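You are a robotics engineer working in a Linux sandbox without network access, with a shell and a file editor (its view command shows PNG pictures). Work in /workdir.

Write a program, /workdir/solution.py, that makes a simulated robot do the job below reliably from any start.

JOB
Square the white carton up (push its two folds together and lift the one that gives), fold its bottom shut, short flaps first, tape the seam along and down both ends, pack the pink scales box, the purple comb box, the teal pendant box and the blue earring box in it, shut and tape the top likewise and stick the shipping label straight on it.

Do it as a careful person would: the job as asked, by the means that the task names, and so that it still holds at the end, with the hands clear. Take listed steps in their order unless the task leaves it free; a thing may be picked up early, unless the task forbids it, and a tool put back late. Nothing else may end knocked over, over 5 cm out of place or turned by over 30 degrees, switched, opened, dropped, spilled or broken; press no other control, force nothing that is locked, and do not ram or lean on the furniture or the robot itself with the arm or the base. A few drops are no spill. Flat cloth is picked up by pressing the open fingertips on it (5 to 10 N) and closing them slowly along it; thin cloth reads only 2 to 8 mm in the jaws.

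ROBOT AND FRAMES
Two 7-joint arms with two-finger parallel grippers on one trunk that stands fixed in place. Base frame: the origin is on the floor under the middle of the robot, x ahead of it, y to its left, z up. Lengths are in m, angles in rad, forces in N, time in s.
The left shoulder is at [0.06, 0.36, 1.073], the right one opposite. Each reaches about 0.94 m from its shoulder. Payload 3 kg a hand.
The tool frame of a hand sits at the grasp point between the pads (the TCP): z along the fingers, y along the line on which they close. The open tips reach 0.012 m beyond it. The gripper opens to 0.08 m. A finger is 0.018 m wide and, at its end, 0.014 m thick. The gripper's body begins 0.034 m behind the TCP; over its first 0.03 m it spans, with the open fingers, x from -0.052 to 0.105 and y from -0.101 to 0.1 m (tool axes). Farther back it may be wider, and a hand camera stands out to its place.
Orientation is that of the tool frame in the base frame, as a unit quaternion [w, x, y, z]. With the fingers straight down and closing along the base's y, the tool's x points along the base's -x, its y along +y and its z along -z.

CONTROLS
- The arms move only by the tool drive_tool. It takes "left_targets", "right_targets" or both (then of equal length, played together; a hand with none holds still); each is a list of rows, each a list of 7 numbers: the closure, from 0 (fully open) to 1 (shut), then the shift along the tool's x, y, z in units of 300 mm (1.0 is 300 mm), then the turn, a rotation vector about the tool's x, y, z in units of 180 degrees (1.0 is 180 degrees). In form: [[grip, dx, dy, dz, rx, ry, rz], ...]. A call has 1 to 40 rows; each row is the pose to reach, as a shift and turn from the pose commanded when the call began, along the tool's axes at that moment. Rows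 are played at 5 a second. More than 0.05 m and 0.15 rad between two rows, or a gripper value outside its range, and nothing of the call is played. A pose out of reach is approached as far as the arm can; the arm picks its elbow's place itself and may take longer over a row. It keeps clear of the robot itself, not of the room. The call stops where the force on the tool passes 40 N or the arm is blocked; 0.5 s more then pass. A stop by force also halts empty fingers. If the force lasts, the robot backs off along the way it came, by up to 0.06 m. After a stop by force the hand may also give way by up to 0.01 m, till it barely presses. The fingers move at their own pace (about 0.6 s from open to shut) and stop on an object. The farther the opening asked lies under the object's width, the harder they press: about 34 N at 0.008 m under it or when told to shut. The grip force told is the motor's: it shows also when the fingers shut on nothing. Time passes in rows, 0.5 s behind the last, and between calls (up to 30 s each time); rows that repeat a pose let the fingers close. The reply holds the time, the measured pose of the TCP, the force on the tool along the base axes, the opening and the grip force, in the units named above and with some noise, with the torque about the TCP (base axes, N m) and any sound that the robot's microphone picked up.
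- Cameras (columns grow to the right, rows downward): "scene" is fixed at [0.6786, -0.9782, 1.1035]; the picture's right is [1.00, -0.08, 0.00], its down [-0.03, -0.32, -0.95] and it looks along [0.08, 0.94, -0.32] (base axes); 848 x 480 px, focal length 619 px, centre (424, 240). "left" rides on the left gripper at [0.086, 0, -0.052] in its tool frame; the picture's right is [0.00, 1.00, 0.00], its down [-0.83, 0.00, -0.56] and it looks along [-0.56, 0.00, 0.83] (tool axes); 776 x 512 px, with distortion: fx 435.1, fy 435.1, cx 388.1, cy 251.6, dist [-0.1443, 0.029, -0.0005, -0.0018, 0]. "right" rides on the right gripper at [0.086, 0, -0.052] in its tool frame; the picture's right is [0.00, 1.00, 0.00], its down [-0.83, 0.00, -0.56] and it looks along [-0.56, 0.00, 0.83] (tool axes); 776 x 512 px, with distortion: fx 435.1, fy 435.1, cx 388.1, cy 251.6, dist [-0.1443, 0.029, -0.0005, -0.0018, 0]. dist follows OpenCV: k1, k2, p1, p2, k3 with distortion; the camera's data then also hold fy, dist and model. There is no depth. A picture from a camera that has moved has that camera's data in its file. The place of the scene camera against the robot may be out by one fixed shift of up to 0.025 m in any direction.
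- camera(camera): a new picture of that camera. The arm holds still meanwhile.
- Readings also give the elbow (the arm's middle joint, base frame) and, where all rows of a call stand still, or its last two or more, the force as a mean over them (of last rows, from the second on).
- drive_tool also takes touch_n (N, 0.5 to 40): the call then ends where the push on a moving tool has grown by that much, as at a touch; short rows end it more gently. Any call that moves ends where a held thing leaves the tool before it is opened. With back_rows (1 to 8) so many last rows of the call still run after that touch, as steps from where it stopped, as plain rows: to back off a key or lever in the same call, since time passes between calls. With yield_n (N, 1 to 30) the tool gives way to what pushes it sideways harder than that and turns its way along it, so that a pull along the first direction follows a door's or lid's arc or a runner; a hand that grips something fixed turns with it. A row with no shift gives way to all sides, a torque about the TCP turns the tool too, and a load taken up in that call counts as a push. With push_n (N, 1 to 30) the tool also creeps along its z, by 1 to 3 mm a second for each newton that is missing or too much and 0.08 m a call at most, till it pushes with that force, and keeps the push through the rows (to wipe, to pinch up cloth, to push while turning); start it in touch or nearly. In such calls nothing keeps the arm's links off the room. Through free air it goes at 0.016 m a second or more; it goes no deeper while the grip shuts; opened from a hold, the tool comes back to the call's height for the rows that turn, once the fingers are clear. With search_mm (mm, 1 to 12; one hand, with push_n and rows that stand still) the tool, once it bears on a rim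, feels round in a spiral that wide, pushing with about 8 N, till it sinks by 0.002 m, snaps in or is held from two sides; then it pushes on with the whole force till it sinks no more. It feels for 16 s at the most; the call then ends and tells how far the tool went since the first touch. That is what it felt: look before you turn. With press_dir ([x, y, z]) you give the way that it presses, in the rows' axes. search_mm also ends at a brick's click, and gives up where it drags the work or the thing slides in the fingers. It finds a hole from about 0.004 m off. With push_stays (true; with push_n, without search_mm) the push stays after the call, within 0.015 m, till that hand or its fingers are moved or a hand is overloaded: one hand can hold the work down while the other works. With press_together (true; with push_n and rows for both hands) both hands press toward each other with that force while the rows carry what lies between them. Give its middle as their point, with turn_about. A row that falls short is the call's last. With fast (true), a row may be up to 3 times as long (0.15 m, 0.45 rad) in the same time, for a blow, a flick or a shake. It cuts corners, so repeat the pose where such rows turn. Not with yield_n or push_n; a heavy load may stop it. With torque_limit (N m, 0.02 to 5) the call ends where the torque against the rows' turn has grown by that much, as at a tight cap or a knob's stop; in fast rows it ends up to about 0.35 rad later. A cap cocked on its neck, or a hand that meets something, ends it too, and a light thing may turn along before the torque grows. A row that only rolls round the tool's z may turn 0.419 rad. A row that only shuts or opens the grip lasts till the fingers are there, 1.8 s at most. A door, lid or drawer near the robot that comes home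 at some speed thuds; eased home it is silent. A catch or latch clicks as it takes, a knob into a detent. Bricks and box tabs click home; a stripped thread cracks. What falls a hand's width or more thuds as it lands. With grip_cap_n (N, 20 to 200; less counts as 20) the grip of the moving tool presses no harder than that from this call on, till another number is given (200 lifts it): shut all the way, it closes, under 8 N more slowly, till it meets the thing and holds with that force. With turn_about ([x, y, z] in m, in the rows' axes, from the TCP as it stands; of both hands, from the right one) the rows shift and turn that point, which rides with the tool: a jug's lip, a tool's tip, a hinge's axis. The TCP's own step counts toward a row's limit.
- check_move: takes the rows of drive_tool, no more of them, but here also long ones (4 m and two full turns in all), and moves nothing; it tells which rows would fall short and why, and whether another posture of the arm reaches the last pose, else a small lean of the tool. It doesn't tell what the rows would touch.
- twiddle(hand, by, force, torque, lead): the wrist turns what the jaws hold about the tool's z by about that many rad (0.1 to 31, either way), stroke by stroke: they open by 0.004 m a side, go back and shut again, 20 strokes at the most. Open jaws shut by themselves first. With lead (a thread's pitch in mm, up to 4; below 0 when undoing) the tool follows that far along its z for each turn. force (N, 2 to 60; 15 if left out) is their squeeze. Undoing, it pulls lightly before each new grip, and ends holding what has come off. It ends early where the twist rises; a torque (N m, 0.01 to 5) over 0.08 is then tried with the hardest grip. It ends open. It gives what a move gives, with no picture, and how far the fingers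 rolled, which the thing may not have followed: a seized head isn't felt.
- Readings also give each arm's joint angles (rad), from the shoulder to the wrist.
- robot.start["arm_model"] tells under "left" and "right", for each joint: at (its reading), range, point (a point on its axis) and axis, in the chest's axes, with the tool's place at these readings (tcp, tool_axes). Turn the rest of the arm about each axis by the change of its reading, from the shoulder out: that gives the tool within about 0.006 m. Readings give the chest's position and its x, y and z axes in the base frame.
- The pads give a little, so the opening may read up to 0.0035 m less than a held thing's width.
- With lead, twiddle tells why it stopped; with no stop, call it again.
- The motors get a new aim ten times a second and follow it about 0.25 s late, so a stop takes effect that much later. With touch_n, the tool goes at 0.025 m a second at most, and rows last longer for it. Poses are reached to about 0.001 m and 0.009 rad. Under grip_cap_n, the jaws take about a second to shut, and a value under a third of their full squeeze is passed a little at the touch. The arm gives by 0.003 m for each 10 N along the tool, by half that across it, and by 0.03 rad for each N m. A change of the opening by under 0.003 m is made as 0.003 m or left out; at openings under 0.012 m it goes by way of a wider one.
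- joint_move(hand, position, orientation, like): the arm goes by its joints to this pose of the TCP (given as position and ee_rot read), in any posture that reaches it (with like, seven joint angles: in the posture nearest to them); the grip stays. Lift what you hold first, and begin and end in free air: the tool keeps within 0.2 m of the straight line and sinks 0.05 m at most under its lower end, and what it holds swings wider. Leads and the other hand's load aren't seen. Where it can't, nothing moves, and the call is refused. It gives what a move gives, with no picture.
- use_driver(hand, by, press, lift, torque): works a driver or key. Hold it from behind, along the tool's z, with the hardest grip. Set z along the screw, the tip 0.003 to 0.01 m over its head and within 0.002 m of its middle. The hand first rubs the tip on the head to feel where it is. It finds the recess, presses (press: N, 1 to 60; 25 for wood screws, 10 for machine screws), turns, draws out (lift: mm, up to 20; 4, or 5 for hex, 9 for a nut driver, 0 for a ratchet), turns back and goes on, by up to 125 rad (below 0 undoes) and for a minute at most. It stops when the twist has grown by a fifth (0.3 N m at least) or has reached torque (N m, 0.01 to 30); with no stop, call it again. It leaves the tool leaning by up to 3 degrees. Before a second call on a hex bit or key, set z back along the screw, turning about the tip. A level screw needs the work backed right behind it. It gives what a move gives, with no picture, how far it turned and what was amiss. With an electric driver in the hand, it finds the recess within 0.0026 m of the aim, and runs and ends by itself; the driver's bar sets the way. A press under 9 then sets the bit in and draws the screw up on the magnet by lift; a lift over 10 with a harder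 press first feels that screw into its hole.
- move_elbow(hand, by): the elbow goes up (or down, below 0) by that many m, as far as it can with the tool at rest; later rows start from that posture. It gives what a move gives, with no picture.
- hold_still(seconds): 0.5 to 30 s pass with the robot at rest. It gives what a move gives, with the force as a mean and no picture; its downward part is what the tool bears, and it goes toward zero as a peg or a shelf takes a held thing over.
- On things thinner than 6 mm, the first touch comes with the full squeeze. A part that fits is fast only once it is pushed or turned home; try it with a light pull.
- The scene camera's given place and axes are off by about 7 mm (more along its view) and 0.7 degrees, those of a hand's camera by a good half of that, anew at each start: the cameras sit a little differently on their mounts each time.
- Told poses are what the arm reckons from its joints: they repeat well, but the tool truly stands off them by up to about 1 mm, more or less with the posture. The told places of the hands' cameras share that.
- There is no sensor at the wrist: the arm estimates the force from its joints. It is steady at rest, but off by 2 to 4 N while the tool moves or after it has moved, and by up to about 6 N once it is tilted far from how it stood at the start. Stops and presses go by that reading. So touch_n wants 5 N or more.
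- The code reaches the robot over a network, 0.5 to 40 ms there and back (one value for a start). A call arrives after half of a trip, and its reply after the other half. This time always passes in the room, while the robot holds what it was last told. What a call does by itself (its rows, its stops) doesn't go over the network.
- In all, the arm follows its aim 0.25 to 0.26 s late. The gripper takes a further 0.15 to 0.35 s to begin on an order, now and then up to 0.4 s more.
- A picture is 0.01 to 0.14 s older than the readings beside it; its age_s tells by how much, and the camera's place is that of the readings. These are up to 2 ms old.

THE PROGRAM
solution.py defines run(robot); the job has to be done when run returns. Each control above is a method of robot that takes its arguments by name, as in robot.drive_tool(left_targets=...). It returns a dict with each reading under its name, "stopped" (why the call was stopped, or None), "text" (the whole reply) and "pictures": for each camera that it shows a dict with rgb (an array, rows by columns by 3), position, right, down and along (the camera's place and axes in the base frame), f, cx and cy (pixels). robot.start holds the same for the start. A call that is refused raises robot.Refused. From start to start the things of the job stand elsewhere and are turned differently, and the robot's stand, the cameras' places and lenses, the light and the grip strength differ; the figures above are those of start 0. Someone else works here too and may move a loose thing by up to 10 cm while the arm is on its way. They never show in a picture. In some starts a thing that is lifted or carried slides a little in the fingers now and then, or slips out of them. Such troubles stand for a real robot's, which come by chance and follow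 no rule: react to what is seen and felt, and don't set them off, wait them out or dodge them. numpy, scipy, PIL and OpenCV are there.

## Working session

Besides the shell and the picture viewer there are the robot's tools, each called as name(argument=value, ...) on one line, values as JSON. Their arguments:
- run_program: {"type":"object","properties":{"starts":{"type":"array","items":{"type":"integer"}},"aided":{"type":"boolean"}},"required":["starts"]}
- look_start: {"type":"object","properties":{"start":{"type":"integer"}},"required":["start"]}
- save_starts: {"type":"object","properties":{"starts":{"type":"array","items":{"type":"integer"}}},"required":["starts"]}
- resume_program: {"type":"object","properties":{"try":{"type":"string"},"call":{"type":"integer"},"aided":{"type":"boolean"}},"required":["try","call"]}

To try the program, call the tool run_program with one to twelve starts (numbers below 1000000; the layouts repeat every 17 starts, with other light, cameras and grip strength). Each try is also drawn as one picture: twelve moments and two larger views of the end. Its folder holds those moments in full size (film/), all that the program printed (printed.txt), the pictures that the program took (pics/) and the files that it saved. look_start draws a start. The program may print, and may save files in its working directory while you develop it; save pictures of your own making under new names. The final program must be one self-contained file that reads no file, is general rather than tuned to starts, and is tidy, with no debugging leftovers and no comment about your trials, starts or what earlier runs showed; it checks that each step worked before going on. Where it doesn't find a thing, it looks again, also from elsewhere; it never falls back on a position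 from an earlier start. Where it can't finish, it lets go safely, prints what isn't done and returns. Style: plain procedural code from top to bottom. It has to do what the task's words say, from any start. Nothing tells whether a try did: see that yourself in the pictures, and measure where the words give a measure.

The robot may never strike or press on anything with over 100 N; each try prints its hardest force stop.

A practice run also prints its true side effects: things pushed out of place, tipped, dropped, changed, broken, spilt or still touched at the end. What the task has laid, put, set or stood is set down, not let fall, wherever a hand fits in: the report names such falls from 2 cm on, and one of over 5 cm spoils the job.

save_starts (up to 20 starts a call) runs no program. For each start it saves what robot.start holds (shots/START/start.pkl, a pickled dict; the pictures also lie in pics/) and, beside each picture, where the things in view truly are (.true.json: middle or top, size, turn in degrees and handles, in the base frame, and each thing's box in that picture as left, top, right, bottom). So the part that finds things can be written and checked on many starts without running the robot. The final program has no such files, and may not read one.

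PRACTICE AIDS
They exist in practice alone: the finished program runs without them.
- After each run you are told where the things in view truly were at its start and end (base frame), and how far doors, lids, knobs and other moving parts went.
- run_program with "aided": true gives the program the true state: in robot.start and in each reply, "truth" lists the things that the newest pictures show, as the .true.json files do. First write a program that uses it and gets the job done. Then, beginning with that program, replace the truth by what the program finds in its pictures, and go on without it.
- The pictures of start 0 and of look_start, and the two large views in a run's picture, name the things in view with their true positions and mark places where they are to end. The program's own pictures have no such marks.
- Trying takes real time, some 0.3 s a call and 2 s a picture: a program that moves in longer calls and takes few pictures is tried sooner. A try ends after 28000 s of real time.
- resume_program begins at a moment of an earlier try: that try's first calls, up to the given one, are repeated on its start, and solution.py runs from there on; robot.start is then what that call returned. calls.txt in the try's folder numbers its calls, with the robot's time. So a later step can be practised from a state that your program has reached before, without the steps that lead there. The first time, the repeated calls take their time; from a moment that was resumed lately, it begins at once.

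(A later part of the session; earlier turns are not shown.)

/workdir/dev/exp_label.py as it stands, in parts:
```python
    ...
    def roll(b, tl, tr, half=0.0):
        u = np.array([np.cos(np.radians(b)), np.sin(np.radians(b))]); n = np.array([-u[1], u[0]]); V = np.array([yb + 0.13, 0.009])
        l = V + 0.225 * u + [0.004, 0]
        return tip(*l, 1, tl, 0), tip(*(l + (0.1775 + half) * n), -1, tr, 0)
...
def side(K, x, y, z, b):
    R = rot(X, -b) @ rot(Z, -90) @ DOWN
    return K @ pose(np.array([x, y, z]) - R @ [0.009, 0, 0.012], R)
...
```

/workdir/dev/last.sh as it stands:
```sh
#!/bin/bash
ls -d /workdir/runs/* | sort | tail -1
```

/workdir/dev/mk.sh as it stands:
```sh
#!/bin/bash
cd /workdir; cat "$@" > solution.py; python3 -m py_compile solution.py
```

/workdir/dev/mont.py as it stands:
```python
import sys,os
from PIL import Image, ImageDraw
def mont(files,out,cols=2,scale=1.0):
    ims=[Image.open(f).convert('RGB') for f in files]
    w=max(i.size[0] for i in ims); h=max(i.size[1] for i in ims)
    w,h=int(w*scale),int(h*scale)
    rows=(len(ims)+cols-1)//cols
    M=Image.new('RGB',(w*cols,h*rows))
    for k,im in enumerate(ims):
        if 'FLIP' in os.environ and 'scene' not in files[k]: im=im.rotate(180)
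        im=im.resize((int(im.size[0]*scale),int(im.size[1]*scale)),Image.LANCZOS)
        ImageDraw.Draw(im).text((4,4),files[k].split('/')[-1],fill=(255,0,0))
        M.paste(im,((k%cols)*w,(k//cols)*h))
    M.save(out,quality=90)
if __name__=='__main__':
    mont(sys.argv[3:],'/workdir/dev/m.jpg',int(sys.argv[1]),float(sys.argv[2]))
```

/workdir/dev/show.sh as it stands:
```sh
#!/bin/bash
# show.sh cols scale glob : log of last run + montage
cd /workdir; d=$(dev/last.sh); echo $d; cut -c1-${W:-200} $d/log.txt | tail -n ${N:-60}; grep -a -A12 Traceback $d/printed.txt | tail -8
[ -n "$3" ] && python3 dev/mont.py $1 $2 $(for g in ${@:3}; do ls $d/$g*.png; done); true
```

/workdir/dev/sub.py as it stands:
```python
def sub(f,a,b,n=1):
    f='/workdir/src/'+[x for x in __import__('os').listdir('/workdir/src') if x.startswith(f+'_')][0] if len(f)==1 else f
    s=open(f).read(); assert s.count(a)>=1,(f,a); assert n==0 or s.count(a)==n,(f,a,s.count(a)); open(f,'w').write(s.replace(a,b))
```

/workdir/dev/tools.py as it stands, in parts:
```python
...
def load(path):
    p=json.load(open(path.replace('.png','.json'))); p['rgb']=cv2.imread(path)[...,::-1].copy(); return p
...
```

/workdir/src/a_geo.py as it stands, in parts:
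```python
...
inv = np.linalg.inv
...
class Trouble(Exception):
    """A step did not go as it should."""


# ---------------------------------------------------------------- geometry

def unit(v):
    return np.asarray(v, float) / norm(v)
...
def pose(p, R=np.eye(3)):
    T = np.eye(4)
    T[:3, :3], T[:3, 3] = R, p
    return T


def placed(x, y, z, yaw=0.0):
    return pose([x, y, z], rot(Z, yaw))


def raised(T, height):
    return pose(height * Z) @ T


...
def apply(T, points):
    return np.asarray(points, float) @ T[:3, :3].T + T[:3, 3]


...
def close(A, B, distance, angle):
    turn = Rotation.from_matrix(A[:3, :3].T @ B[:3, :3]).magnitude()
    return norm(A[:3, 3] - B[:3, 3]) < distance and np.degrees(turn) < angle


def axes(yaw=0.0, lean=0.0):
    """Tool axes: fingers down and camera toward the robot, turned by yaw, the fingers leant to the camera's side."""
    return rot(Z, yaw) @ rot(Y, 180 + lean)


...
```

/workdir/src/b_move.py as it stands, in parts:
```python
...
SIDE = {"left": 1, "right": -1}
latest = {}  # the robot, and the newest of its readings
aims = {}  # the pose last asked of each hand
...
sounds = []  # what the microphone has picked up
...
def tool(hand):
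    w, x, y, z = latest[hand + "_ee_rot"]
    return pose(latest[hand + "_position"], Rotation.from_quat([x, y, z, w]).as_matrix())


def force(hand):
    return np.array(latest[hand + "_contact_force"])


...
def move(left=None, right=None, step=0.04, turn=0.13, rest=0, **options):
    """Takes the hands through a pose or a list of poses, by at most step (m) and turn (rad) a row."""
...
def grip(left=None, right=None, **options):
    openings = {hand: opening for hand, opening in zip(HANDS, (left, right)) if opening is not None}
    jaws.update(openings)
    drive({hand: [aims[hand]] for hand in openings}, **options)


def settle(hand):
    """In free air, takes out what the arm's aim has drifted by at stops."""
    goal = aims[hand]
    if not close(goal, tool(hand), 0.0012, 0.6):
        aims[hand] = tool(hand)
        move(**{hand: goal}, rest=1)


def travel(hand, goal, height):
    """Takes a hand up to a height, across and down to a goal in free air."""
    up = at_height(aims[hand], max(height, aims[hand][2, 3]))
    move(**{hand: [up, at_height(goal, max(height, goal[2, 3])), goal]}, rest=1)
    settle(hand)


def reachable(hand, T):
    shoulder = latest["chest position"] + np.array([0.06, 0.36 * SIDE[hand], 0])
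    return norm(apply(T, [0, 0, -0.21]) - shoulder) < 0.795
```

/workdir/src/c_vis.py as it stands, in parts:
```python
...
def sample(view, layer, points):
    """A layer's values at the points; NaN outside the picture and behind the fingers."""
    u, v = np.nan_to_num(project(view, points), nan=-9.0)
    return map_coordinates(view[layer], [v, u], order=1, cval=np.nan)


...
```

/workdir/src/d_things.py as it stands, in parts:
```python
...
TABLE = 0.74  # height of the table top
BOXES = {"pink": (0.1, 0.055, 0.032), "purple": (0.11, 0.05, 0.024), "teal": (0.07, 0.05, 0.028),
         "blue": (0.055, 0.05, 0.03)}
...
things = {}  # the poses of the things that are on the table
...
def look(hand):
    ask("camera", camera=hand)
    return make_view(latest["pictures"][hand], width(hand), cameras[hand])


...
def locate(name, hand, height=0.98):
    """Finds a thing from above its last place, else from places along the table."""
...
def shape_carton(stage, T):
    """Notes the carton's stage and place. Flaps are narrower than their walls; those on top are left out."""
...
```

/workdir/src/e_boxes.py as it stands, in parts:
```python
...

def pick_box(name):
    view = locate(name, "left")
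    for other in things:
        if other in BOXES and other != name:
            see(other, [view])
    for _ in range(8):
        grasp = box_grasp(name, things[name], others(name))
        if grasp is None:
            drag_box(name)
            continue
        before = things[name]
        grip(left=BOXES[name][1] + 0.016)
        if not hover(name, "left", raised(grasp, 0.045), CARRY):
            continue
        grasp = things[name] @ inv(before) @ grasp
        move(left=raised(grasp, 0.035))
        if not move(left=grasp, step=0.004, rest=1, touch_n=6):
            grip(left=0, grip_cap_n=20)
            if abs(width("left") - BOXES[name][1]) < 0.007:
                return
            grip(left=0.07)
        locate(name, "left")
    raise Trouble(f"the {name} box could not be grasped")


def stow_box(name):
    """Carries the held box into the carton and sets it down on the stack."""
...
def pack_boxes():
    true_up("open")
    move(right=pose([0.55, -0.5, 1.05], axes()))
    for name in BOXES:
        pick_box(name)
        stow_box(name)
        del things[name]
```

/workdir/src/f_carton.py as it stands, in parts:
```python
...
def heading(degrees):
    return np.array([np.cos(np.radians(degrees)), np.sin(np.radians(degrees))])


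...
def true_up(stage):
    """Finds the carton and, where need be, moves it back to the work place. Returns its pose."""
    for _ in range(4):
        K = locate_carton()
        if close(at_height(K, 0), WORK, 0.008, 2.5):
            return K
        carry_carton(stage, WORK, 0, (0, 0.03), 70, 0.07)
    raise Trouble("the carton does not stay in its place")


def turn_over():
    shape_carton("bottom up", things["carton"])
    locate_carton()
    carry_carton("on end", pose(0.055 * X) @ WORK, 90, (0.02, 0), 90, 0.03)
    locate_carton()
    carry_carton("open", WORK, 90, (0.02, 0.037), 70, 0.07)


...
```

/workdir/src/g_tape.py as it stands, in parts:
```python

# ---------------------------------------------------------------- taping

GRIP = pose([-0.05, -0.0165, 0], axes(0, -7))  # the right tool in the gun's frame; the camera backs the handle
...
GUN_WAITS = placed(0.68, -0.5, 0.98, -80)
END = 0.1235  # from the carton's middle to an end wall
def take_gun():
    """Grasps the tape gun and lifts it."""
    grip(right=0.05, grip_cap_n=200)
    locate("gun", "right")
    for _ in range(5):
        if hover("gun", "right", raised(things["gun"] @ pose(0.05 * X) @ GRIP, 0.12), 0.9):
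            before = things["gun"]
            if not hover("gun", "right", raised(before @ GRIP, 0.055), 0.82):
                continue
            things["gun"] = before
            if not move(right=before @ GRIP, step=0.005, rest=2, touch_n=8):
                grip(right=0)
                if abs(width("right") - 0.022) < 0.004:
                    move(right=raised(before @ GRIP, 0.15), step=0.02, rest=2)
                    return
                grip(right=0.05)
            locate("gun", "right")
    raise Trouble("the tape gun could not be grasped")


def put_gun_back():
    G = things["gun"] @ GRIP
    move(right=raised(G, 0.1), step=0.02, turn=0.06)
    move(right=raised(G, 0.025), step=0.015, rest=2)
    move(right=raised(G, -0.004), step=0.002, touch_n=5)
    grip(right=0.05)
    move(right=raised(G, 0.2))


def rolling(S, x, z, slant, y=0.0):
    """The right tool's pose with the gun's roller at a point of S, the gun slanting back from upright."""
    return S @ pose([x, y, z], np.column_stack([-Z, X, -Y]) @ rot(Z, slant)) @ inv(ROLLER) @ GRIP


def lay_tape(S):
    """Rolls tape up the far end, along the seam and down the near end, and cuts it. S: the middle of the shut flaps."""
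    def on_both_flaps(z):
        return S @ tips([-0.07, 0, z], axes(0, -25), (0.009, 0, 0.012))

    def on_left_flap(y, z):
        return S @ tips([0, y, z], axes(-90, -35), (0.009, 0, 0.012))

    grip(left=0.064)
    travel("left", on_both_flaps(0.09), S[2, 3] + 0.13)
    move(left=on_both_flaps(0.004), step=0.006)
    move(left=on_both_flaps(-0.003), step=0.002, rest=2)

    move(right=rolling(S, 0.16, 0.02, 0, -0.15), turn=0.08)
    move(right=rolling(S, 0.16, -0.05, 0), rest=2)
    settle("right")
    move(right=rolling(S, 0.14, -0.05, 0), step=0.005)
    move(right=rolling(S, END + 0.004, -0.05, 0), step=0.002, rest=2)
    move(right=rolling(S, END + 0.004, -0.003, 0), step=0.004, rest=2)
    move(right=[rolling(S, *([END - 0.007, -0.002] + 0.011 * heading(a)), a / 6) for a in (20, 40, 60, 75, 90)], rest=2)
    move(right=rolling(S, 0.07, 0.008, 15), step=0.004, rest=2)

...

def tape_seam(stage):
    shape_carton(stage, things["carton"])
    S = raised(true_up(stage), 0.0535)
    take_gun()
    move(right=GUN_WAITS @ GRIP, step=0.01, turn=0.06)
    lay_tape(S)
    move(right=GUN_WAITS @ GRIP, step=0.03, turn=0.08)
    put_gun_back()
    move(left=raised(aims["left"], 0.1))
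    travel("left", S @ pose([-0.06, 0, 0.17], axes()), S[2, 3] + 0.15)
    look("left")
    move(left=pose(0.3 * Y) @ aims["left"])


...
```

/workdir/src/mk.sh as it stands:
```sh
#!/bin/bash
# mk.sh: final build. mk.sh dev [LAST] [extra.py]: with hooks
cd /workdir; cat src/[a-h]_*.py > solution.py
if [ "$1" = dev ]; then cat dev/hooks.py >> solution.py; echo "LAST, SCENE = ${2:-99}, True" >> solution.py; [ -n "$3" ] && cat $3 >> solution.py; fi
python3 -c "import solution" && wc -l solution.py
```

View /workdir/dev/m.jpg

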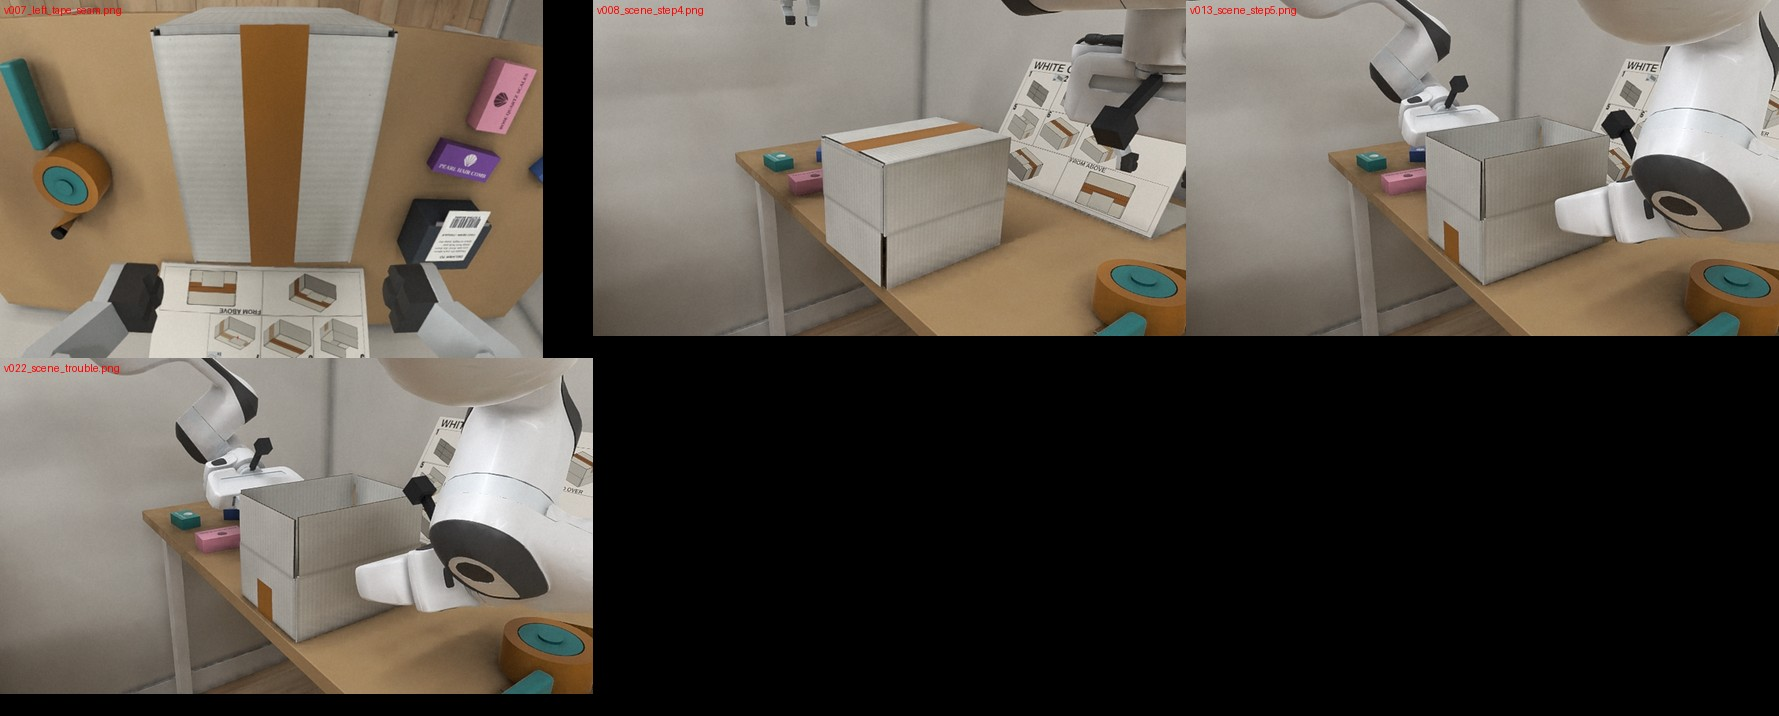

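```bash
cd /workdir && PYTHONPATH=dev python3 - <<'E'
from sub import sub
sub('f','(0, 0.03), 70, 0.07)','(0, 0.035), 77, 0.07)')
sub('f','(0.02, 0.037), 70, 0.07)','(0.02, 0.037), 77, 0.07)')
s=open('src/g_tape.py').read()
a=s.index('    move(right=rolling(S, 0.16, 0.02, 0, -0.15), turn=0.08)'); b=s.index('def tape_seam')
s=s[:a]+'''    def roll(x, z, slant, step=0.004):
        move(right=rolling(S, x, z, slant), step=step, rest=2)

    def bear(x, z, slant, toward, free):
        """Advances the roller (toward: x, z) till it presses. free is the force in free air. Returns where it is then."""
        for advance in np.arange(0, 0.013, 0.002):
            spot = np.array([x, z]) + advance * np.array(toward)
            roll(*spot, slant, 0.002)
            if (free - force("right"))[::2] @ toward > 4.5:
                return spot
        raise Trouble("the gun's roller does not meet the carton")

    move(right=rolling(S, 0.16, 0.02, 0, -0.15), turn=0.08)
    roll(0.16, -0.05, 0, 0.04)
    settle("right")
    roll(END + 0.016, -0.05, 0)
    free = force("right")
    x, _ = bear(END + 0.006, -0.05, 0, (-1, 0), free)
    roll(x, -0.003, 0)
    move(right=[rolling(S, *([x - 0.011, -0.002] + 0.011 * heading(a)), a / 6) for a in (20, 40, 60, 75, 90)], rest=2)
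    _, z = bear(END - 0.012, 0.009, 15, (0, -1), free)
    roll(0.07, z, 15)

    move(left=[on_both_flaps(0.02), pose([0, 0.16, 0.03]) @ on_both_flaps(0.02)], step=0.02)
    grip(left=0.08)
    move(left=[on_left_flap(0.12, 0.06), on_left_flap(0.062, 0.01)])
    move(left=on_left_flap(0.062, -0.008), step=0.002, rest=2)
    for x, slant in ((0, 35), (-0.06, 42), (0.003 - END, 48)):
        roll(x, z, slant, 0.006)
        if x > -0.1:
            _, z = bear(x, z, slant, (0, -1), free)

    move(right=[rolling(S, x - END, z, 54) for x, z in ((-0.003, 0.007), (-0.008, 0.003), (-0.012, -0.003), (-0.014, -0.008))],
         step=0.002, rest=2)
    x, _ = bear(-0.006 - END, -0.008, 56, (1, 0), force("right"))
    roll(x, -0.06, 56)
    sounds.clear()
    for slant in (45, 40, 35, 30):
        roll(x - 0.003, -0.06, slant, 0.008)
        if "snap" in sounds:
            break
    move(right=[rolling(S, -0.05 - END, -0.06, 40), rolling(S, -0.05 - END, 0.05, 20), rolling(S, -0.05 - END, 0.05, 20, -0.2)],
         step=0.01)


'''+s[b:]
open('src/g_tape.py','w').write(s)
E
src/mk.sh dev
```

```text
1107 solution.py
```

resume_program(try="047_start9", call=79, aided=true)

```text
start 9: the program ran to its end; ended at 219 s after 23 calls; force stops 0; side effects: parcel back bottom is still touched; parcel front bottom is still touched; parcel gun is still touched; picture: runs/049_start9/film.png
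truly, at the start (base frame, m): white carton middle [0.725, -0.065, 0.742], turned -90.0 degrees; pink scales box middle [0.586, 0.123, 0.756], turned 176.0 degrees; white carton inside top [0.68, -0.065, 0.828], turned -90.0 degrees; purple comb box middle [0.718, 0.169, 0.752], turned 80.0 degrees; teal pendant box middle [0.59, 0.364, 0.754], turned -85.0 degrees; blue earring box middle [0.723, 0.354, 0.755], turned 147.0 degrees; shipping label middle [0.83, 0.17, 0.815], turned -90.0 degrees; white carton back bottom flap middle [0.631, -0.235, 0.752], turned to 0.0 degrees (shut 90.0, open 0.0); white carton right bottom flap middle [0.635, -0.27, 0.745], turned to -0.0 degrees (shut 90.0, open 0.0); white carton front bottom flap middle [0.631, -0.065, 0.742], turned to 0.0 degrees (shut 90.0, open 0.0); white carton left bottom flap middle [0.635, -0.03, 0.749], turned to 0.0 degrees (shut 90.0, open 0.0); white carton back wall middle [0.725, -0.235, 0.752], turned to 178.0 degrees (shut 90.0, open 0.0); white carton right wall middle [0.725, -0.271, 0.745], turned to 2.0 degrees (shut 90.0, open 0.0); white carton left wall middle [0.725, -0.03, 0.749], turned to 2.0 degrees (shut 90.0, open 0.0); white carton back top flap middle [0.819, -0.235, 0.752], turned to 0.0 degrees (shut 90.0, open 0.0); white carton right top flap middle [0.815, -0.27, 0.745], turned to -0.0 degrees (shut 90.0, open 0.0)
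truly, at the end (base frame, m): white carton middle [0.638, -0.061, 0.876], turned -178.0 degrees; pink scales box middle [0.606, 0.182, 0.756], turned 176.0 degrees; white carton inside top [0.642, -0.148, 0.921], turned -178.0 degrees; teal pendant box middle [0.59, 0.364, 0.754], turned -85.0 degrees; blue earring box middle [0.723, 0.354, 0.755], turned 147.0 degrees; white carton right bottom flap middle [0.563, -0.151, 0.923], turned to 89.7 degrees (shut 90.0, open 0.0); teal tape gun middle [0.855, -0.296, 1.09], turned -84.0 degrees; white carton back bottom flap middle [0.644, -0.191, 0.928], turned to 88.4 degrees (shut 90.0, open 0.0); white carton front bottom flap middle [0.64, -0.104, 0.928], turned to 88.5 degrees (shut 90.0, open 0.0); white carton right wall middle [0.52, -0.153, 0.876], turned to 90.0 degrees (shut 90.0, open 0.0); white carton back wall middle [0.646, -0.235, 0.876], turned to 90.0 degrees (shut 90.0, open 0.0); white carton left bottom flap middle [0.721, -0.145, 0.923], turned to 89.6 degrees (shut 90.0, open 0.0); white carton right top flap middle [0.52, -0.153, 0.787], turned to 0.0 degrees (shut 90.0, open 0.0); white carton back top flap middle [0.646, -0.234, 0.783], turned to 0.7 degrees (shut 90.0, open 0.0); white carton left wall middle [0.764, -0.143, 0.876], turned to 90.0 degrees (shut 90.0, open 0.0); white carton left top flap middle [0.764, -0.143, 0.787], turned to 0.1 degrees (shut 90.0, open 0.0)
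truly, parts that move: white carton back bottom flap turns from 90 (shut) to 0 (open) degrees: 0 at the start, 0 to 88.4 on the way, 88.4 at the end; white carton right bottom flap turns from 90 (shut) to 0 (open) degrees: -0 at the start, -0 to 89.7 on the way, 89.7 at the end; white carton front bottom flap turns from 90 (shut) to 0 (open) degrees: 0 at the start, 0 to 88.5 on the way, 88.5 at the end; white carton left bottom flap turns from 90 (shut) to 0 (open) degrees: 0 at the start, 0 to 89.6 on the way, 89.6 at the end; white carton back wall turns from 90 (shut) to 0 (open) degrees: 178 at the start, 89.6 to 178 on the way, 90 at the end; white carton right wall turns from 90 (shut) to 0 (open) degrees: 2 at the start, 2 to 90.4 on the way, 90 at the end; white carton left wall turns from 90 (shut) to 0 (open) degrees: 2 at the start, 2 to 90.4 on the way, 90 at the end; white carton back top flap turns from 90 (shut) to 0 (open) degrees: 0 at the start, 0 to 0.9 on the way, 0.7 at the end
TROUBLE tape the bottom the arm stopped: a pose is out of reach
```

```bash
cd /workdir && grep -v "pic v" runs/049_start9/log.txt | cut -c1-290 | tail -32; grep -n "t223\|^9[0-9]\|^10[0-2]" runs/049_start9/calls.txt | cut -c1-200 | tail -5; cat dev/kin.py
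```

```text
85 t183 locate/travel:176 r[715, -475, 980] F[0, 0, 2] w50
   see gun True 0.92 [ 0.735  -0.4766] 2.7 err [ 2 -1  0] 1 0.4s
87 t185 hover/travel:176 r[736, -493, 889] F[0, 1, 2] w50
   see gun True 0.68 [ 0.7344 -0.4776] 3.0 err [ 1 -2  0] 1 0.5s
89 t187 hover/travel:176 r[684, -496, 824] F[1, -1, 2] w50
   see gun True 0.80 [ 0.7315 -0.4773] 2.4 err [-1 -1  0] 0 0.5s
91 t191 tape_seam/take_gun:853 r[686, -496, 769] F[1, -1, 1] w50
92 t192 take_gun/grip:162 r[685, -496, 769] F[1, -1, 1] w22
     = gun[.733 -.477 .769] y3.0 t0
93 t195 tape_seam/take_gun:856 r[685, -497, 919] F[0, -1, -4] w22
     = gun[.733 -.477 .918] y3.0 t1
94 t201 tape_seam:939 r[654, -454, 979] F[2, 0, -3] w22
     = gun[.68 -.499 .979] y-80.0 t1
95 t202 lay_tape/grip:162 l[644, 132, 930] F[-2, 5, 0] w64
     = gun[.68 -.499 .979] y-80.0 t0
96 t209 lay_tape/travel:176 l[574, -152, 1034] F[0, 2, 0] w64
     = gun[.681 -.499 .979] y-80.0 t1
97 t212 tape_seam/lay_tape:887 l[574, -152, 953] F[-1, 1, 9] w64
     = C[.638 -.061 .876] y-178.0 t90 Bb=80 fb=81 lw=90 rb=89; gun[.681 -.498 .979] y-80.0 t1
98 t214 tape_seam/lay_tape:888 l[574, -152, 946] F[0, 2, 10] w63
     = C[.638 -.061 .876] y-178.0 t90 Bb=87 fb=88 lw=90 rb=90
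99 t219 tape_seam/lay_tape:902 r[837, -294, 1138] F[0, -2, -3] w22 right hand out of reach, approached as far as the arm can: row 22 (row 22: the arm is stretched; short by 0.008 m and 0.035 rad)
     = C[.638 -.061 .876] y-178.0 t90 Bb=88 fb=88 lw=90 rb=90; gun[.855 -.295 1.09] y-80.0 t88
TROUBLE the arm stopped: a pose is out of reach [('<lambda>', 1011), ('tape_seam', 940), ('lay_tape', 902), ('move', 152), ('drive', 138)]
 [-0.26, 1.227, 0.297, 0.38, 1.119, 1.756, 1.511]
right_elbow: [0.379, -0.4198, 1.105]
right hand out of reach, approached as far as the arm can: row 22 (row 22: the arm is stretched; short by 0.008 m and 0.035 rad)
right joints allow a turn about the tool's z of: [0.524, -5.236]
chest position: [-0.0002, 0.0002, 1.0728]
chest axes: [[1.0, 0.0, 0.0001], [0.0, 1.0, -0.0001], [-0.0001, 0.0001, 1.0]]
     = gun[.855 -.295 1.09] y-81.0 t88
     = gun[.855 -.296 1.09] y-83.0 t88
98:98 214.0 s drive_tool
99:99 219.0 s drive_tool
100:100 219.0 s camera
101:101 219.1 s camera
102:102 219.1 s camera
import numpy as np, pickle
from scipy.spatial.transform import Rotation as Rot
ST=pickle.load(open('/workdir/shots/0/start.pkl','rb')); AM=ST['arm_model']; CH=np.array([0,0,1.073])
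def rod(a,t):
    K=np.array([[0,-a[2],a[1]],[a[2],0,-a[0]],[-a[1],a[0],0]]); return np.eye(3)+np.sin(t)*K+(1-np.cos(t))*K@K
M={h:dict(at=np.array(m['at']),rng=np.array(m['range']),pt=np.array(m['point'])+CH,ax=np.array([np.array(a)/np.linalg.norm(a) for a in m['axis']]),tcp=np.array(m['tcp'])+CH,R=Rot.from_matrix(np.array(m['tool_axes']).T).as_matrix()) for h,m in AM.items()}
def fk(h,q):
    m=M[h]; R=np.eye(3); t=np.zeros(3); P=[];A=[]
    for i in range(7):
        P.append(R@m['pt'][i]+t); A.append(R@m['ax'][i])
        Ri=rod(m['ax'][i],q[i]-m['at'][i]); t=t+R@(m['pt'][i]-Ri@m['pt'][i]); R=R@Ri
    T=np.eye(4); T[:3,:3]=R@m['R']; T[:3,3]=R@m['tcp']+t
    return T,np.array(P),np.array(A)
def ik(h,T,q,it=60,mid=0.0):
    m=M[h]; q=np.array(q,float); lo,hi=m['rng'].T
    for k in range(it):
        F,P,A=fk(h,q)
        e=np.r_[T[:3,3]-F[:3,3],0.3*Rot.from_matrix(T[:3,:3]@F[:3,:3].T).as_rotvec()]
        if np.linalg.norm(e)<2e-4 and k>2: break
        J=np.vstack([np.cross(A,F[:3,3]-P).T,0.3*A.T])
        n=np.linalg.norm(e); e2=e*min(1,0.08/max(n,1e-9))
        w=np.ones(7)
        for _ in range(3):
            Jw=J*w; Ji=Jw.T@np.linalg.inv(Jw@Jw.T+1e-4*np.eye(6)); dq=w*(Ji@e2)
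            bad=((q+dq<lo)|(q+dq>hi))&(w>0)
            if not bad.any(): break
            w[bad]=0
        s=(q-(lo+hi)/2)/((hi-lo)/2); g=-mid*s**5
        dq+=g-np.linalg.pinv(J,1e-3)@(J@g)
        q=np.clip(q+dq,lo,hi)
    return q,np.linalg.norm(e)
def between(A,B,s):
    w=Rot.from_matrix(A[:3,:3].T@B[:3,:3]).as_rotvec(); T=np.eye(4)
    T[:3,3]=A[:3,3]+s*(B[:3,3]-A[:3,3]); T[:3,:3]=A[:3,:3]@Rot.from_rotvec(s*w).as_matrix(); return T
def follow(h,Ts,q=None,verbose=True):
    q=M[h]['at'] if q is None else q; out=[]
    for T in Ts:
        A=fk(h,q)[0]; worst=0
        n=int(max(np.linalg.norm(A[:3,3]-T[:3,3])/0.05,Rot.from_matrix(A[:3,:3].T@T[:3,:3]).magnitude()/0.2))+1
        for i in range(n):
            q,e=ik(h,between(A,T,(i+1)/n),q,25,0.15); worst=max(worst,e)
        lo,hi=M[h]['rng'].T
        if verbose: print(h,np.round(T[:3,3],3),'err %.3f worst %.3f'%(e,worst),np.round(q,2),'margin %.2f j%d'%(np.minimum(q-lo,hi-q).min(),np.minimum(q-lo,hi-q).argmin()+1))
        out.append((q,e))
    return out
if __name__=='__main__':
    print(fk('left',[0.298, 0.862, 0.077, 1.127, -0.065, 1.159, 0.374])[0])
    print(fk('right',[0.485, 0.585, -0.239, 1.733, -0.358, 0.215, 0.656])[0])
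```

```bash
cd /workdir && PYTHONPATH=dev python3 - <<'E'
from sub import sub
sub('g','''    move(right=rolling(S, 0.16, 0.02, 0, -0.15), turn=0.08)
    roll(0.16, -0.05, 0, 0.04)
    settle("right")
    roll(END + 0.016, -0.05, 0)
    free = force("right")
    x, _ = bear(END + 0.006, -0.05, 0, (-1, 0), free)
    roll(x, -0.003, 0)
    move(right=[rolling(S, *([x - 0.011, -0.002] + 0.011 * heading(a)), a / 6) for a in (20, 40, 60, 75, 90)], rest=2)
''','''    move(right=rolling(S, 0.12, 0.04, 10, -0.15), turn=0.08)
    roll(END + 0.022, 0.025, 4, 0.04)
    settle("right")
    roll(END + 0.022, -0.05, 4, 0.015)
    free = force("right")
    x, _ = bear(END + 0.006, -0.05, 4, (-1, 0), free)
    roll(x, -0.003, 4)
    move(right=[rolling(S, *([x - 0.011, -0.002] + 0.011 * heading(a)), 4 + a / 8) for a in (20, 40, 60, 75, 90)], rest=2)
''')
sub('b','''        stop = latest["stopped"] or ("out of reach" in latest["text"] and "a pose is out of reach")
        for hand, path in part.items():
            aims[hand] = tool(hand) if stop else path[-1]
        if stop and "as much as was asked" in latest["text"]:
            return True
        if stop:
            raise Trouble(f"the arm stopped: {stop}")
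''','''        stop, short = latest["stopped"], "out of reach" in latest["text"]
        for hand, path in part.items():
            aims[hand] = tool(hand) if stop or short else path[-1]
        if stop and "as much as was asked" in latest["text"]:
            return True
        if stop or (short and not all(close(aims[hand], path[-1], 0.015, 4) for hand, path in part.items())):
            raise Trouble(f"the arm stopped: {stop or 'a pose is out of reach'}")
''')
E
python3 - <<'E'
import pickle,numpy as np
print(np.array([pickle.load(open('/workdir/shots/%d/start.pkl'%s,'rb'))['chest position'] for s in range(37)]).std(0))
E
src/mk.sh dev
```

```text
[1.18241313e-04 1.03834447e-04 9.06916851e-05]
1107 solution.py
```

resume_program(try="047_start9", call=79, aided=true)

```text
start 9: the program ran to its end; ended at 216 s after 23 calls; force stops 0; side effects: parcel back bottom is still touched; parcel front bottom is still touched; picture: runs/050_start9/film.png
truly, at the start (base frame, m): white carton middle [0.725, -0.065, 0.742], turned -90.0 degrees; pink scales box middle [0.586, 0.123, 0.756], turned 176.0 degrees; white carton inside top [0.68, -0.065, 0.828], turned -90.0 degrees; purple comb box middle [0.718, 0.169, 0.752], turned 80.0 degrees; teal pendant box middle [0.59, 0.364, 0.754], turned -85.0 degrees; blue earring box middle [0.723, 0.354, 0.755], turned 147.0 degrees; shipping label middle [0.83, 0.17, 0.815], turned -90.0 degrees; white carton back bottom flap middle [0.631, -0.235, 0.752], turned to 0.0 degrees (shut 90.0, open 0.0); white carton right bottom flap middle [0.635, -0.27, 0.745], turned to -0.0 degrees (shut 90.0, open 0.0); white carton front bottom flap middle [0.631, -0.065, 0.742], turned to 0.0 degrees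 (shut 90.0, open 0.0); white carton left bottom flap middle [0.635, -0.03, 0.749], turned to 0.0 degrees (shut 90.0, open 0.0); white carton back wall middle [0.725, -0.235, 0.752], turned to 178.0 degrees (shut 90.0, open 0.0); white carton right wall middle [0.725, -0.271, 0.745], turned to 2.0 degrees (shut 90.0, open 0.0); white carton left wall middle [0.725, -0.03, 0.749], turned to 2.0 degrees (shut 90.0, open 0.0); white carton back top flap middle [0.819, -0.235, 0.752], turned to 0.0 degrees (shut 90.0, open 0.0); white carton right top flap middle [0.815, -0.27, 0.745], turned to -0.0 degrees (shut 90.0, open 0.0)
truly, at the end (base frame, m): pink scales box middle [0.606, 0.182, 0.756], turned 176.0 degrees; white carton inside top [0.642, -0.148, 0.921], turned -178.0 degrees; teal pendant box middle [0.59, 0.364, 0.754], turned -85.0 degrees; blue earring box middle [0.723, 0.354, 0.755], turned 147.0 degrees; white carton right bottom flap middle [0.563, -0.151, 0.924], turned to 89.4 degrees (shut 90.0, open 0.0); white carton back bottom flap middle [0.644, -0.192, 0.932], turned to 83.8 degrees (shut 90.0, open 0.0); white carton front bottom flap middle [0.64, -0.104, 0.931], turned to 84.6 degrees (shut 90.0, open 0.0); white carton right wall middle [0.52, -0.153, 0.876], turned to 90.1 degrees (shut 90.0, open 0.0); white carton back wall middle [0.646, -0.235, 0.876], turned to 89.9 degrees (shut 90.0, open 0.0); white carton left bottom flap middle [0.721, -0.145, 0.924], turned to 89.4 degrees (shut 90.0, open 0.0); white carton right top flap middle [0.52, -0.153, 0.787], turned to 0.0 degrees (shut 90.0, open 0.0); white carton back top flap middle [0.646, -0.234, 0.783], turned to 0.8 degrees (shut 90.0, open 0.0); white carton left wall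 middle [0.764, -0.143, 0.876], turned to 90.1 degrees (shut 90.0, open 0.0); white carton left top flap middle [0.764, -0.143, 0.787], turned to 0.1 degrees (shut 90.0, open 0.0); teal tape gun middle [0.679, -0.418, 0.769], turned -79.0 degrees
truly, parts that move: white carton back bottom flap turns from 90 (shut) to 0 (open) degrees: 0 at the start, 0 to 87 on the way, 83.8 at the end; white carton right bottom flap turns from 90 (shut) to 0 (open) degrees: -0 at the start, -0 to 89.6 on the way, 89.4 at the end; white carton front bottom flap turns from 90 (shut) to 0 (open) degrees: 0 at the start, 0 to 87.4 on the way, 84.6 at the end; white carton left bottom flap turns from 90 (shut) to 0 (open) degrees: 0 at the start, 0 to 89.4 on the way, 89.4 at the end; white carton back wall turns from 90 (shut) to 0 (open) degrees: 178 at the start, 89.6 to 178 on the way, 89.9 at the end; white carton right wall turns from 90 (shut) to 0 (open) degrees: 2 at the start, 2 to 90.4 on the way, 90.1 at the end; white carton left wall turns from 90 (shut) to 0 (open) degrees: 2 at the start, 2 to 90.4 on the way, 90.1 at the end; white carton back top flap turns from 90 (shut) to 0 (open) degrees: 0 at the start, 0 to 0.8 on the way, 0.8 at the end
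TROUBLE tape the bottom the arm stopped: stopped in row 7 (right hand): the held thing left the tool; the commanded pose is now the measured one
```

```bash
cd /workdir && grep -v "pic v" runs/050_start9/log.txt | cut -c1-290 | tail -28; N=0 dev/show.sh 3 0.7 'v*trouble' | tail -1; ls runs/050_start9/film
```

```text
   see gun True 0.93 [ 0.7351 -0.4766] 2.6 err [ 2 -1  0] 1 0.5s
87 t185 hover/travel:176 r[735, -493, 889] F[0, 1, 2] w50
   see gun True 0.68 [ 0.7344 -0.4775] 3.0 err [ 1 -1  0] 1 0.5s
89 t187 hover/travel:176 r[685, -496, 823] F[1, 0, 2] w50
   see gun True 0.82 [ 0.7321 -0.4773] 2.4 err [-1 -1  0] 0 0.5s
91 t191 tape_seam/take_gun:853 r[686, -496, 769] F[1, -1, 1] w50
92 t193 take_gun/grip:162 r[686, -496, 769] F[2, -2, 1] w22
     = gun[.733 -.476 .769] y3.0 t0
93 t195 tape_seam/take_gun:856 r[685, -497, 918] F[0, -1, -4] w22
     = gun[.733 -.477 .918] y3.0 t0
94 t201 tape_seam:939 r[655, -454, 980] F[1, 0, -4] w22
     = gun[.681 -.498 .98] y-80.0 t0
95 t202 lay_tape/grip:162 l[644, 132, 930] F[-3, 4, 0] w64
96 t209 lay_tape/travel:176 l[574, -151, 1034] F[0, 1, 0] w64
97 t212 tape_seam/lay_tape:887 l[574, -152, 953] F[0, 1, 8] w64
     = C[.638 -.061 .876] y-178.0 t90 Bb=80 fb=81 lw=90 rb=89
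98 t214 tape_seam/lay_tape:888 l[574, -152, 946] F[1, 1, 11] w63
     = C[.638 -.061 .876] y-178.0 t90 Bb=87 fb=87 lw=90 rb=90
99 t216 tape_seam/lay_tape:902 r[694, -398, 1044] F[0, -1, 1] w0 stopped in row 7 (right hand): the held thing left the tool; the commanded pose is now the measured one
     = C[.638 -.061 .876] y-178.0 t90 Bb=84 fb=85 lw=90 rb=89; gun[.679 -.418 .769] y-79.0 t0
TROUBLE the arm stopped: stopped in row 7 (right hand): the held thing left the tool; the commanded pose is now the measured one [('<lambda>', 1011), ('tape_seam', 940), ('lay_tape', 902), ('move', 152), ('drive', 138)]
_force: 31.4
right_joint angles: [-0.047, 0.328, -0.14, 1.714, 0.49, 1.223, 1.011]
right_elbow: [0.239, -0.38, 1.3461]
right joints allow a turn about the tool's z of: [1.047, -4.712]
chest position: [-0.0002, 0.0001, 1.0728]
chest axes: [[1.0, 0.0, 0.0001], [0.0, 1.0, 0.0], [-0.0001, 0.0, 1.0]]
stopped in row 7 (right hand): the held thing left the tool; the commanded pose is now the measured one
/workdir/runs/050_start9
00_170s.png
01_173s.png
02_173s.png
03_183s.png
04_183s.png
05_193s.png
06_193s.png
07_209s.png
08_209s.png
09_216s.png
10_216s.png
11_216s.png
```

View /workdir/dev/m.jpg

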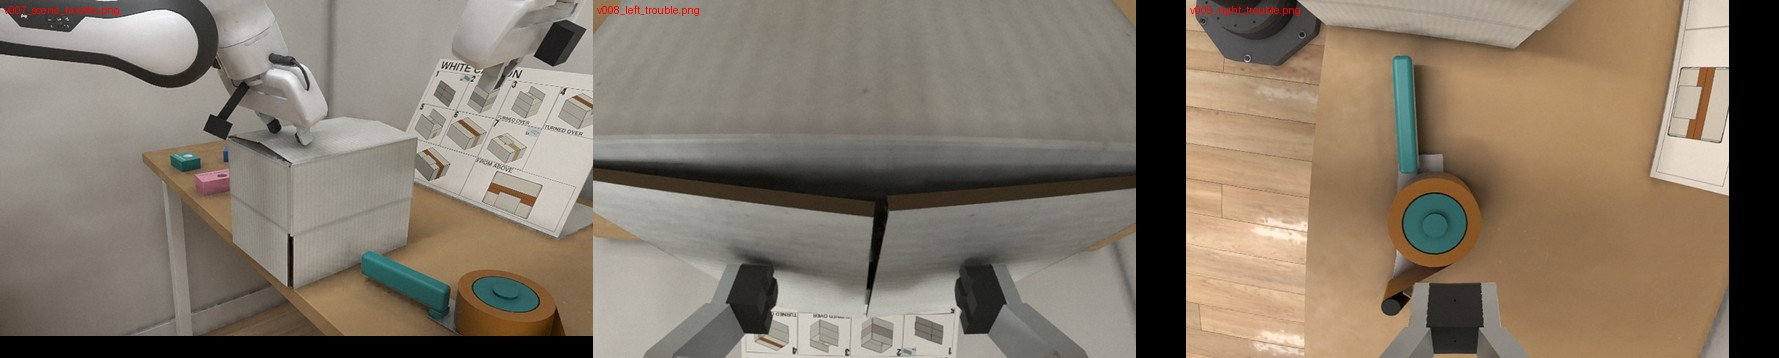

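```bash
cd /workdir && PYTHONPATH=dev python3 - <<'E'
from sub import sub
sub('a','''    """A step did not go as it should."""
''','''    """A step did not go as it should."""


class Slipped(Trouble):
    """What a hand held has left its fingers."""
''')
sub('b','''        if stop or (short''','''        if stop and "left the tool" in stop:
            raise Slipped("a held thing slipped out of the fingers")
        if stop or (short''')
sub('b','''def reachable(''','''def park(*hands):
    """Lifts hands clear of everything and takes them to their own side."""
    for hand in hands:
        travel(hand, pose([0.58, 0.35 * SIDE[hand] - 0.13, 1.08], axes()), 1.08)


def reachable(''')
s=open('src/g_tape.py').read()
a=s.index('def tape_seam'); b=s.index('# ------',a)
s=s[:a]+'''def seam_taped(S):
    """Looks whether tape runs all along the seam and down the near end."""
    travel("left", S @ pose([-0.12, 0, 0.17], axes()), S[2, 3] + 0.17)
    view = look("left")
    park("left")
    seam = [[x, y, 0] for x in np.linspace(-0.115, 0.115, 24) for y in (-0.008, 0.008)]
    end = [[-END, y, z] for z in np.linspace(-0.04, -0.01, 4) for y in (-0.008, 0.008)]
    return all(np.nanmean(sample(view, "brown", apply(S, spots))) > 0.8 for spots in (seam, end))


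def tape_seam(stage):
    shape_carton(stage, things["carton"])
    home, laid = things["gun"], False
    for _ in range(6):
        try:
            if not close(things["gun"], home, 0.04, 20):
                take_gun()
                put_gun_back(home)
            S = raised(true_up(stage), 0.0535)
            if laid and seam_taped(S):
                return
            take_gun()
            home = things["gun"]
            move(right=GUN_WAITS @ GRIP, step=0.01, turn=0.06)
            laid = lay_tape(S)
            move(right=GUN_WAITS @ GRIP, step=0.03, turn=0.08)
            put_gun_back(home)
            park("left")
        except Slipped:
            things["gun"] = placed(*(aims["right"] @ inv(GRIP))[:2, 3], TABLE + 0.029)
            grip(right=0.05)
            park("left", "right")
            locate("gun", "right", 1.08)
    raise Trouble("the seam could not be taped")


'''+s[b:]
open('src/g_tape.py','w').write(s)
sub('g','''def put_gun_back():
    G = things["gun"] @ GRIP
''','''def put_gun_back(home):
    G = home @ GRIP
''')
sub('g','''    grip(right=0.05)
    move(right=raised(G, 0.2))
''','''    grip(right=0.05)
    things["gun"] = home
    move(right=raised(G, 0.2))
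''')
sub('g','''    roll(x, -0.003, 4)
''','''    unrolled = [roll(x, -0.003, 4)]
''')
sub('g','''        move(right=rolling(S, x, z, slant), step=step, rest=2)
''','''        """Takes the roller to a point. Returns what was heard on the way."""
        sounds.clear()
        move(right=rolling(S, x, z, slant), step=step, rest=2)
        return set(sounds)
''')
sub('g','''    roll(x, -0.06, 56)
    sounds.clear()
    for slant in (45, 40, 35, 30):
        roll(x - 0.003, -0.06, slant, 0.008)
        if "snap" in sounds:
            break
''','''    unrolled.append(roll(x, -0.06, 56))
    for slant in (45, 40, 35, 30):
        if "snap" in roll(x - 0.003, -0.06, slant, 0.008):
            break
''')
sub('g','''20, -0.2)],
         step=0.01)
''','''20, -0.2)],
         step=0.01)
    return all("rip" in heard for heard in unrolled)
''')
sub('g','''down the near end, and cuts it. S: the middle of the shut flaps."""''','''down the near end, and cuts it. S: the middle of the shut flaps.

    Returns whether the tape was heard to unroll on both ends.
    """''')
sub('e','''        pick_box(name)
        stow_box(name)
        del things[name]
''','''        for _ in range(5):
            try:
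                pick_box(name)
                stow_box(name)
                break
            except Slipped:
                things[name] = placed(*aims["left"][:2, 3], TABLE + BOXES[name][2] / 2)
                grip(left=0.07)
        else:
            raise Trouble(f"the {name} box keeps slipping")
        del things[name]
''')
sub('e','move(right=pose([0.55, -0.5, 1.05], axes()))','park("right")')
E
src/mk.sh dev
```

```text
1155 solution.py
```

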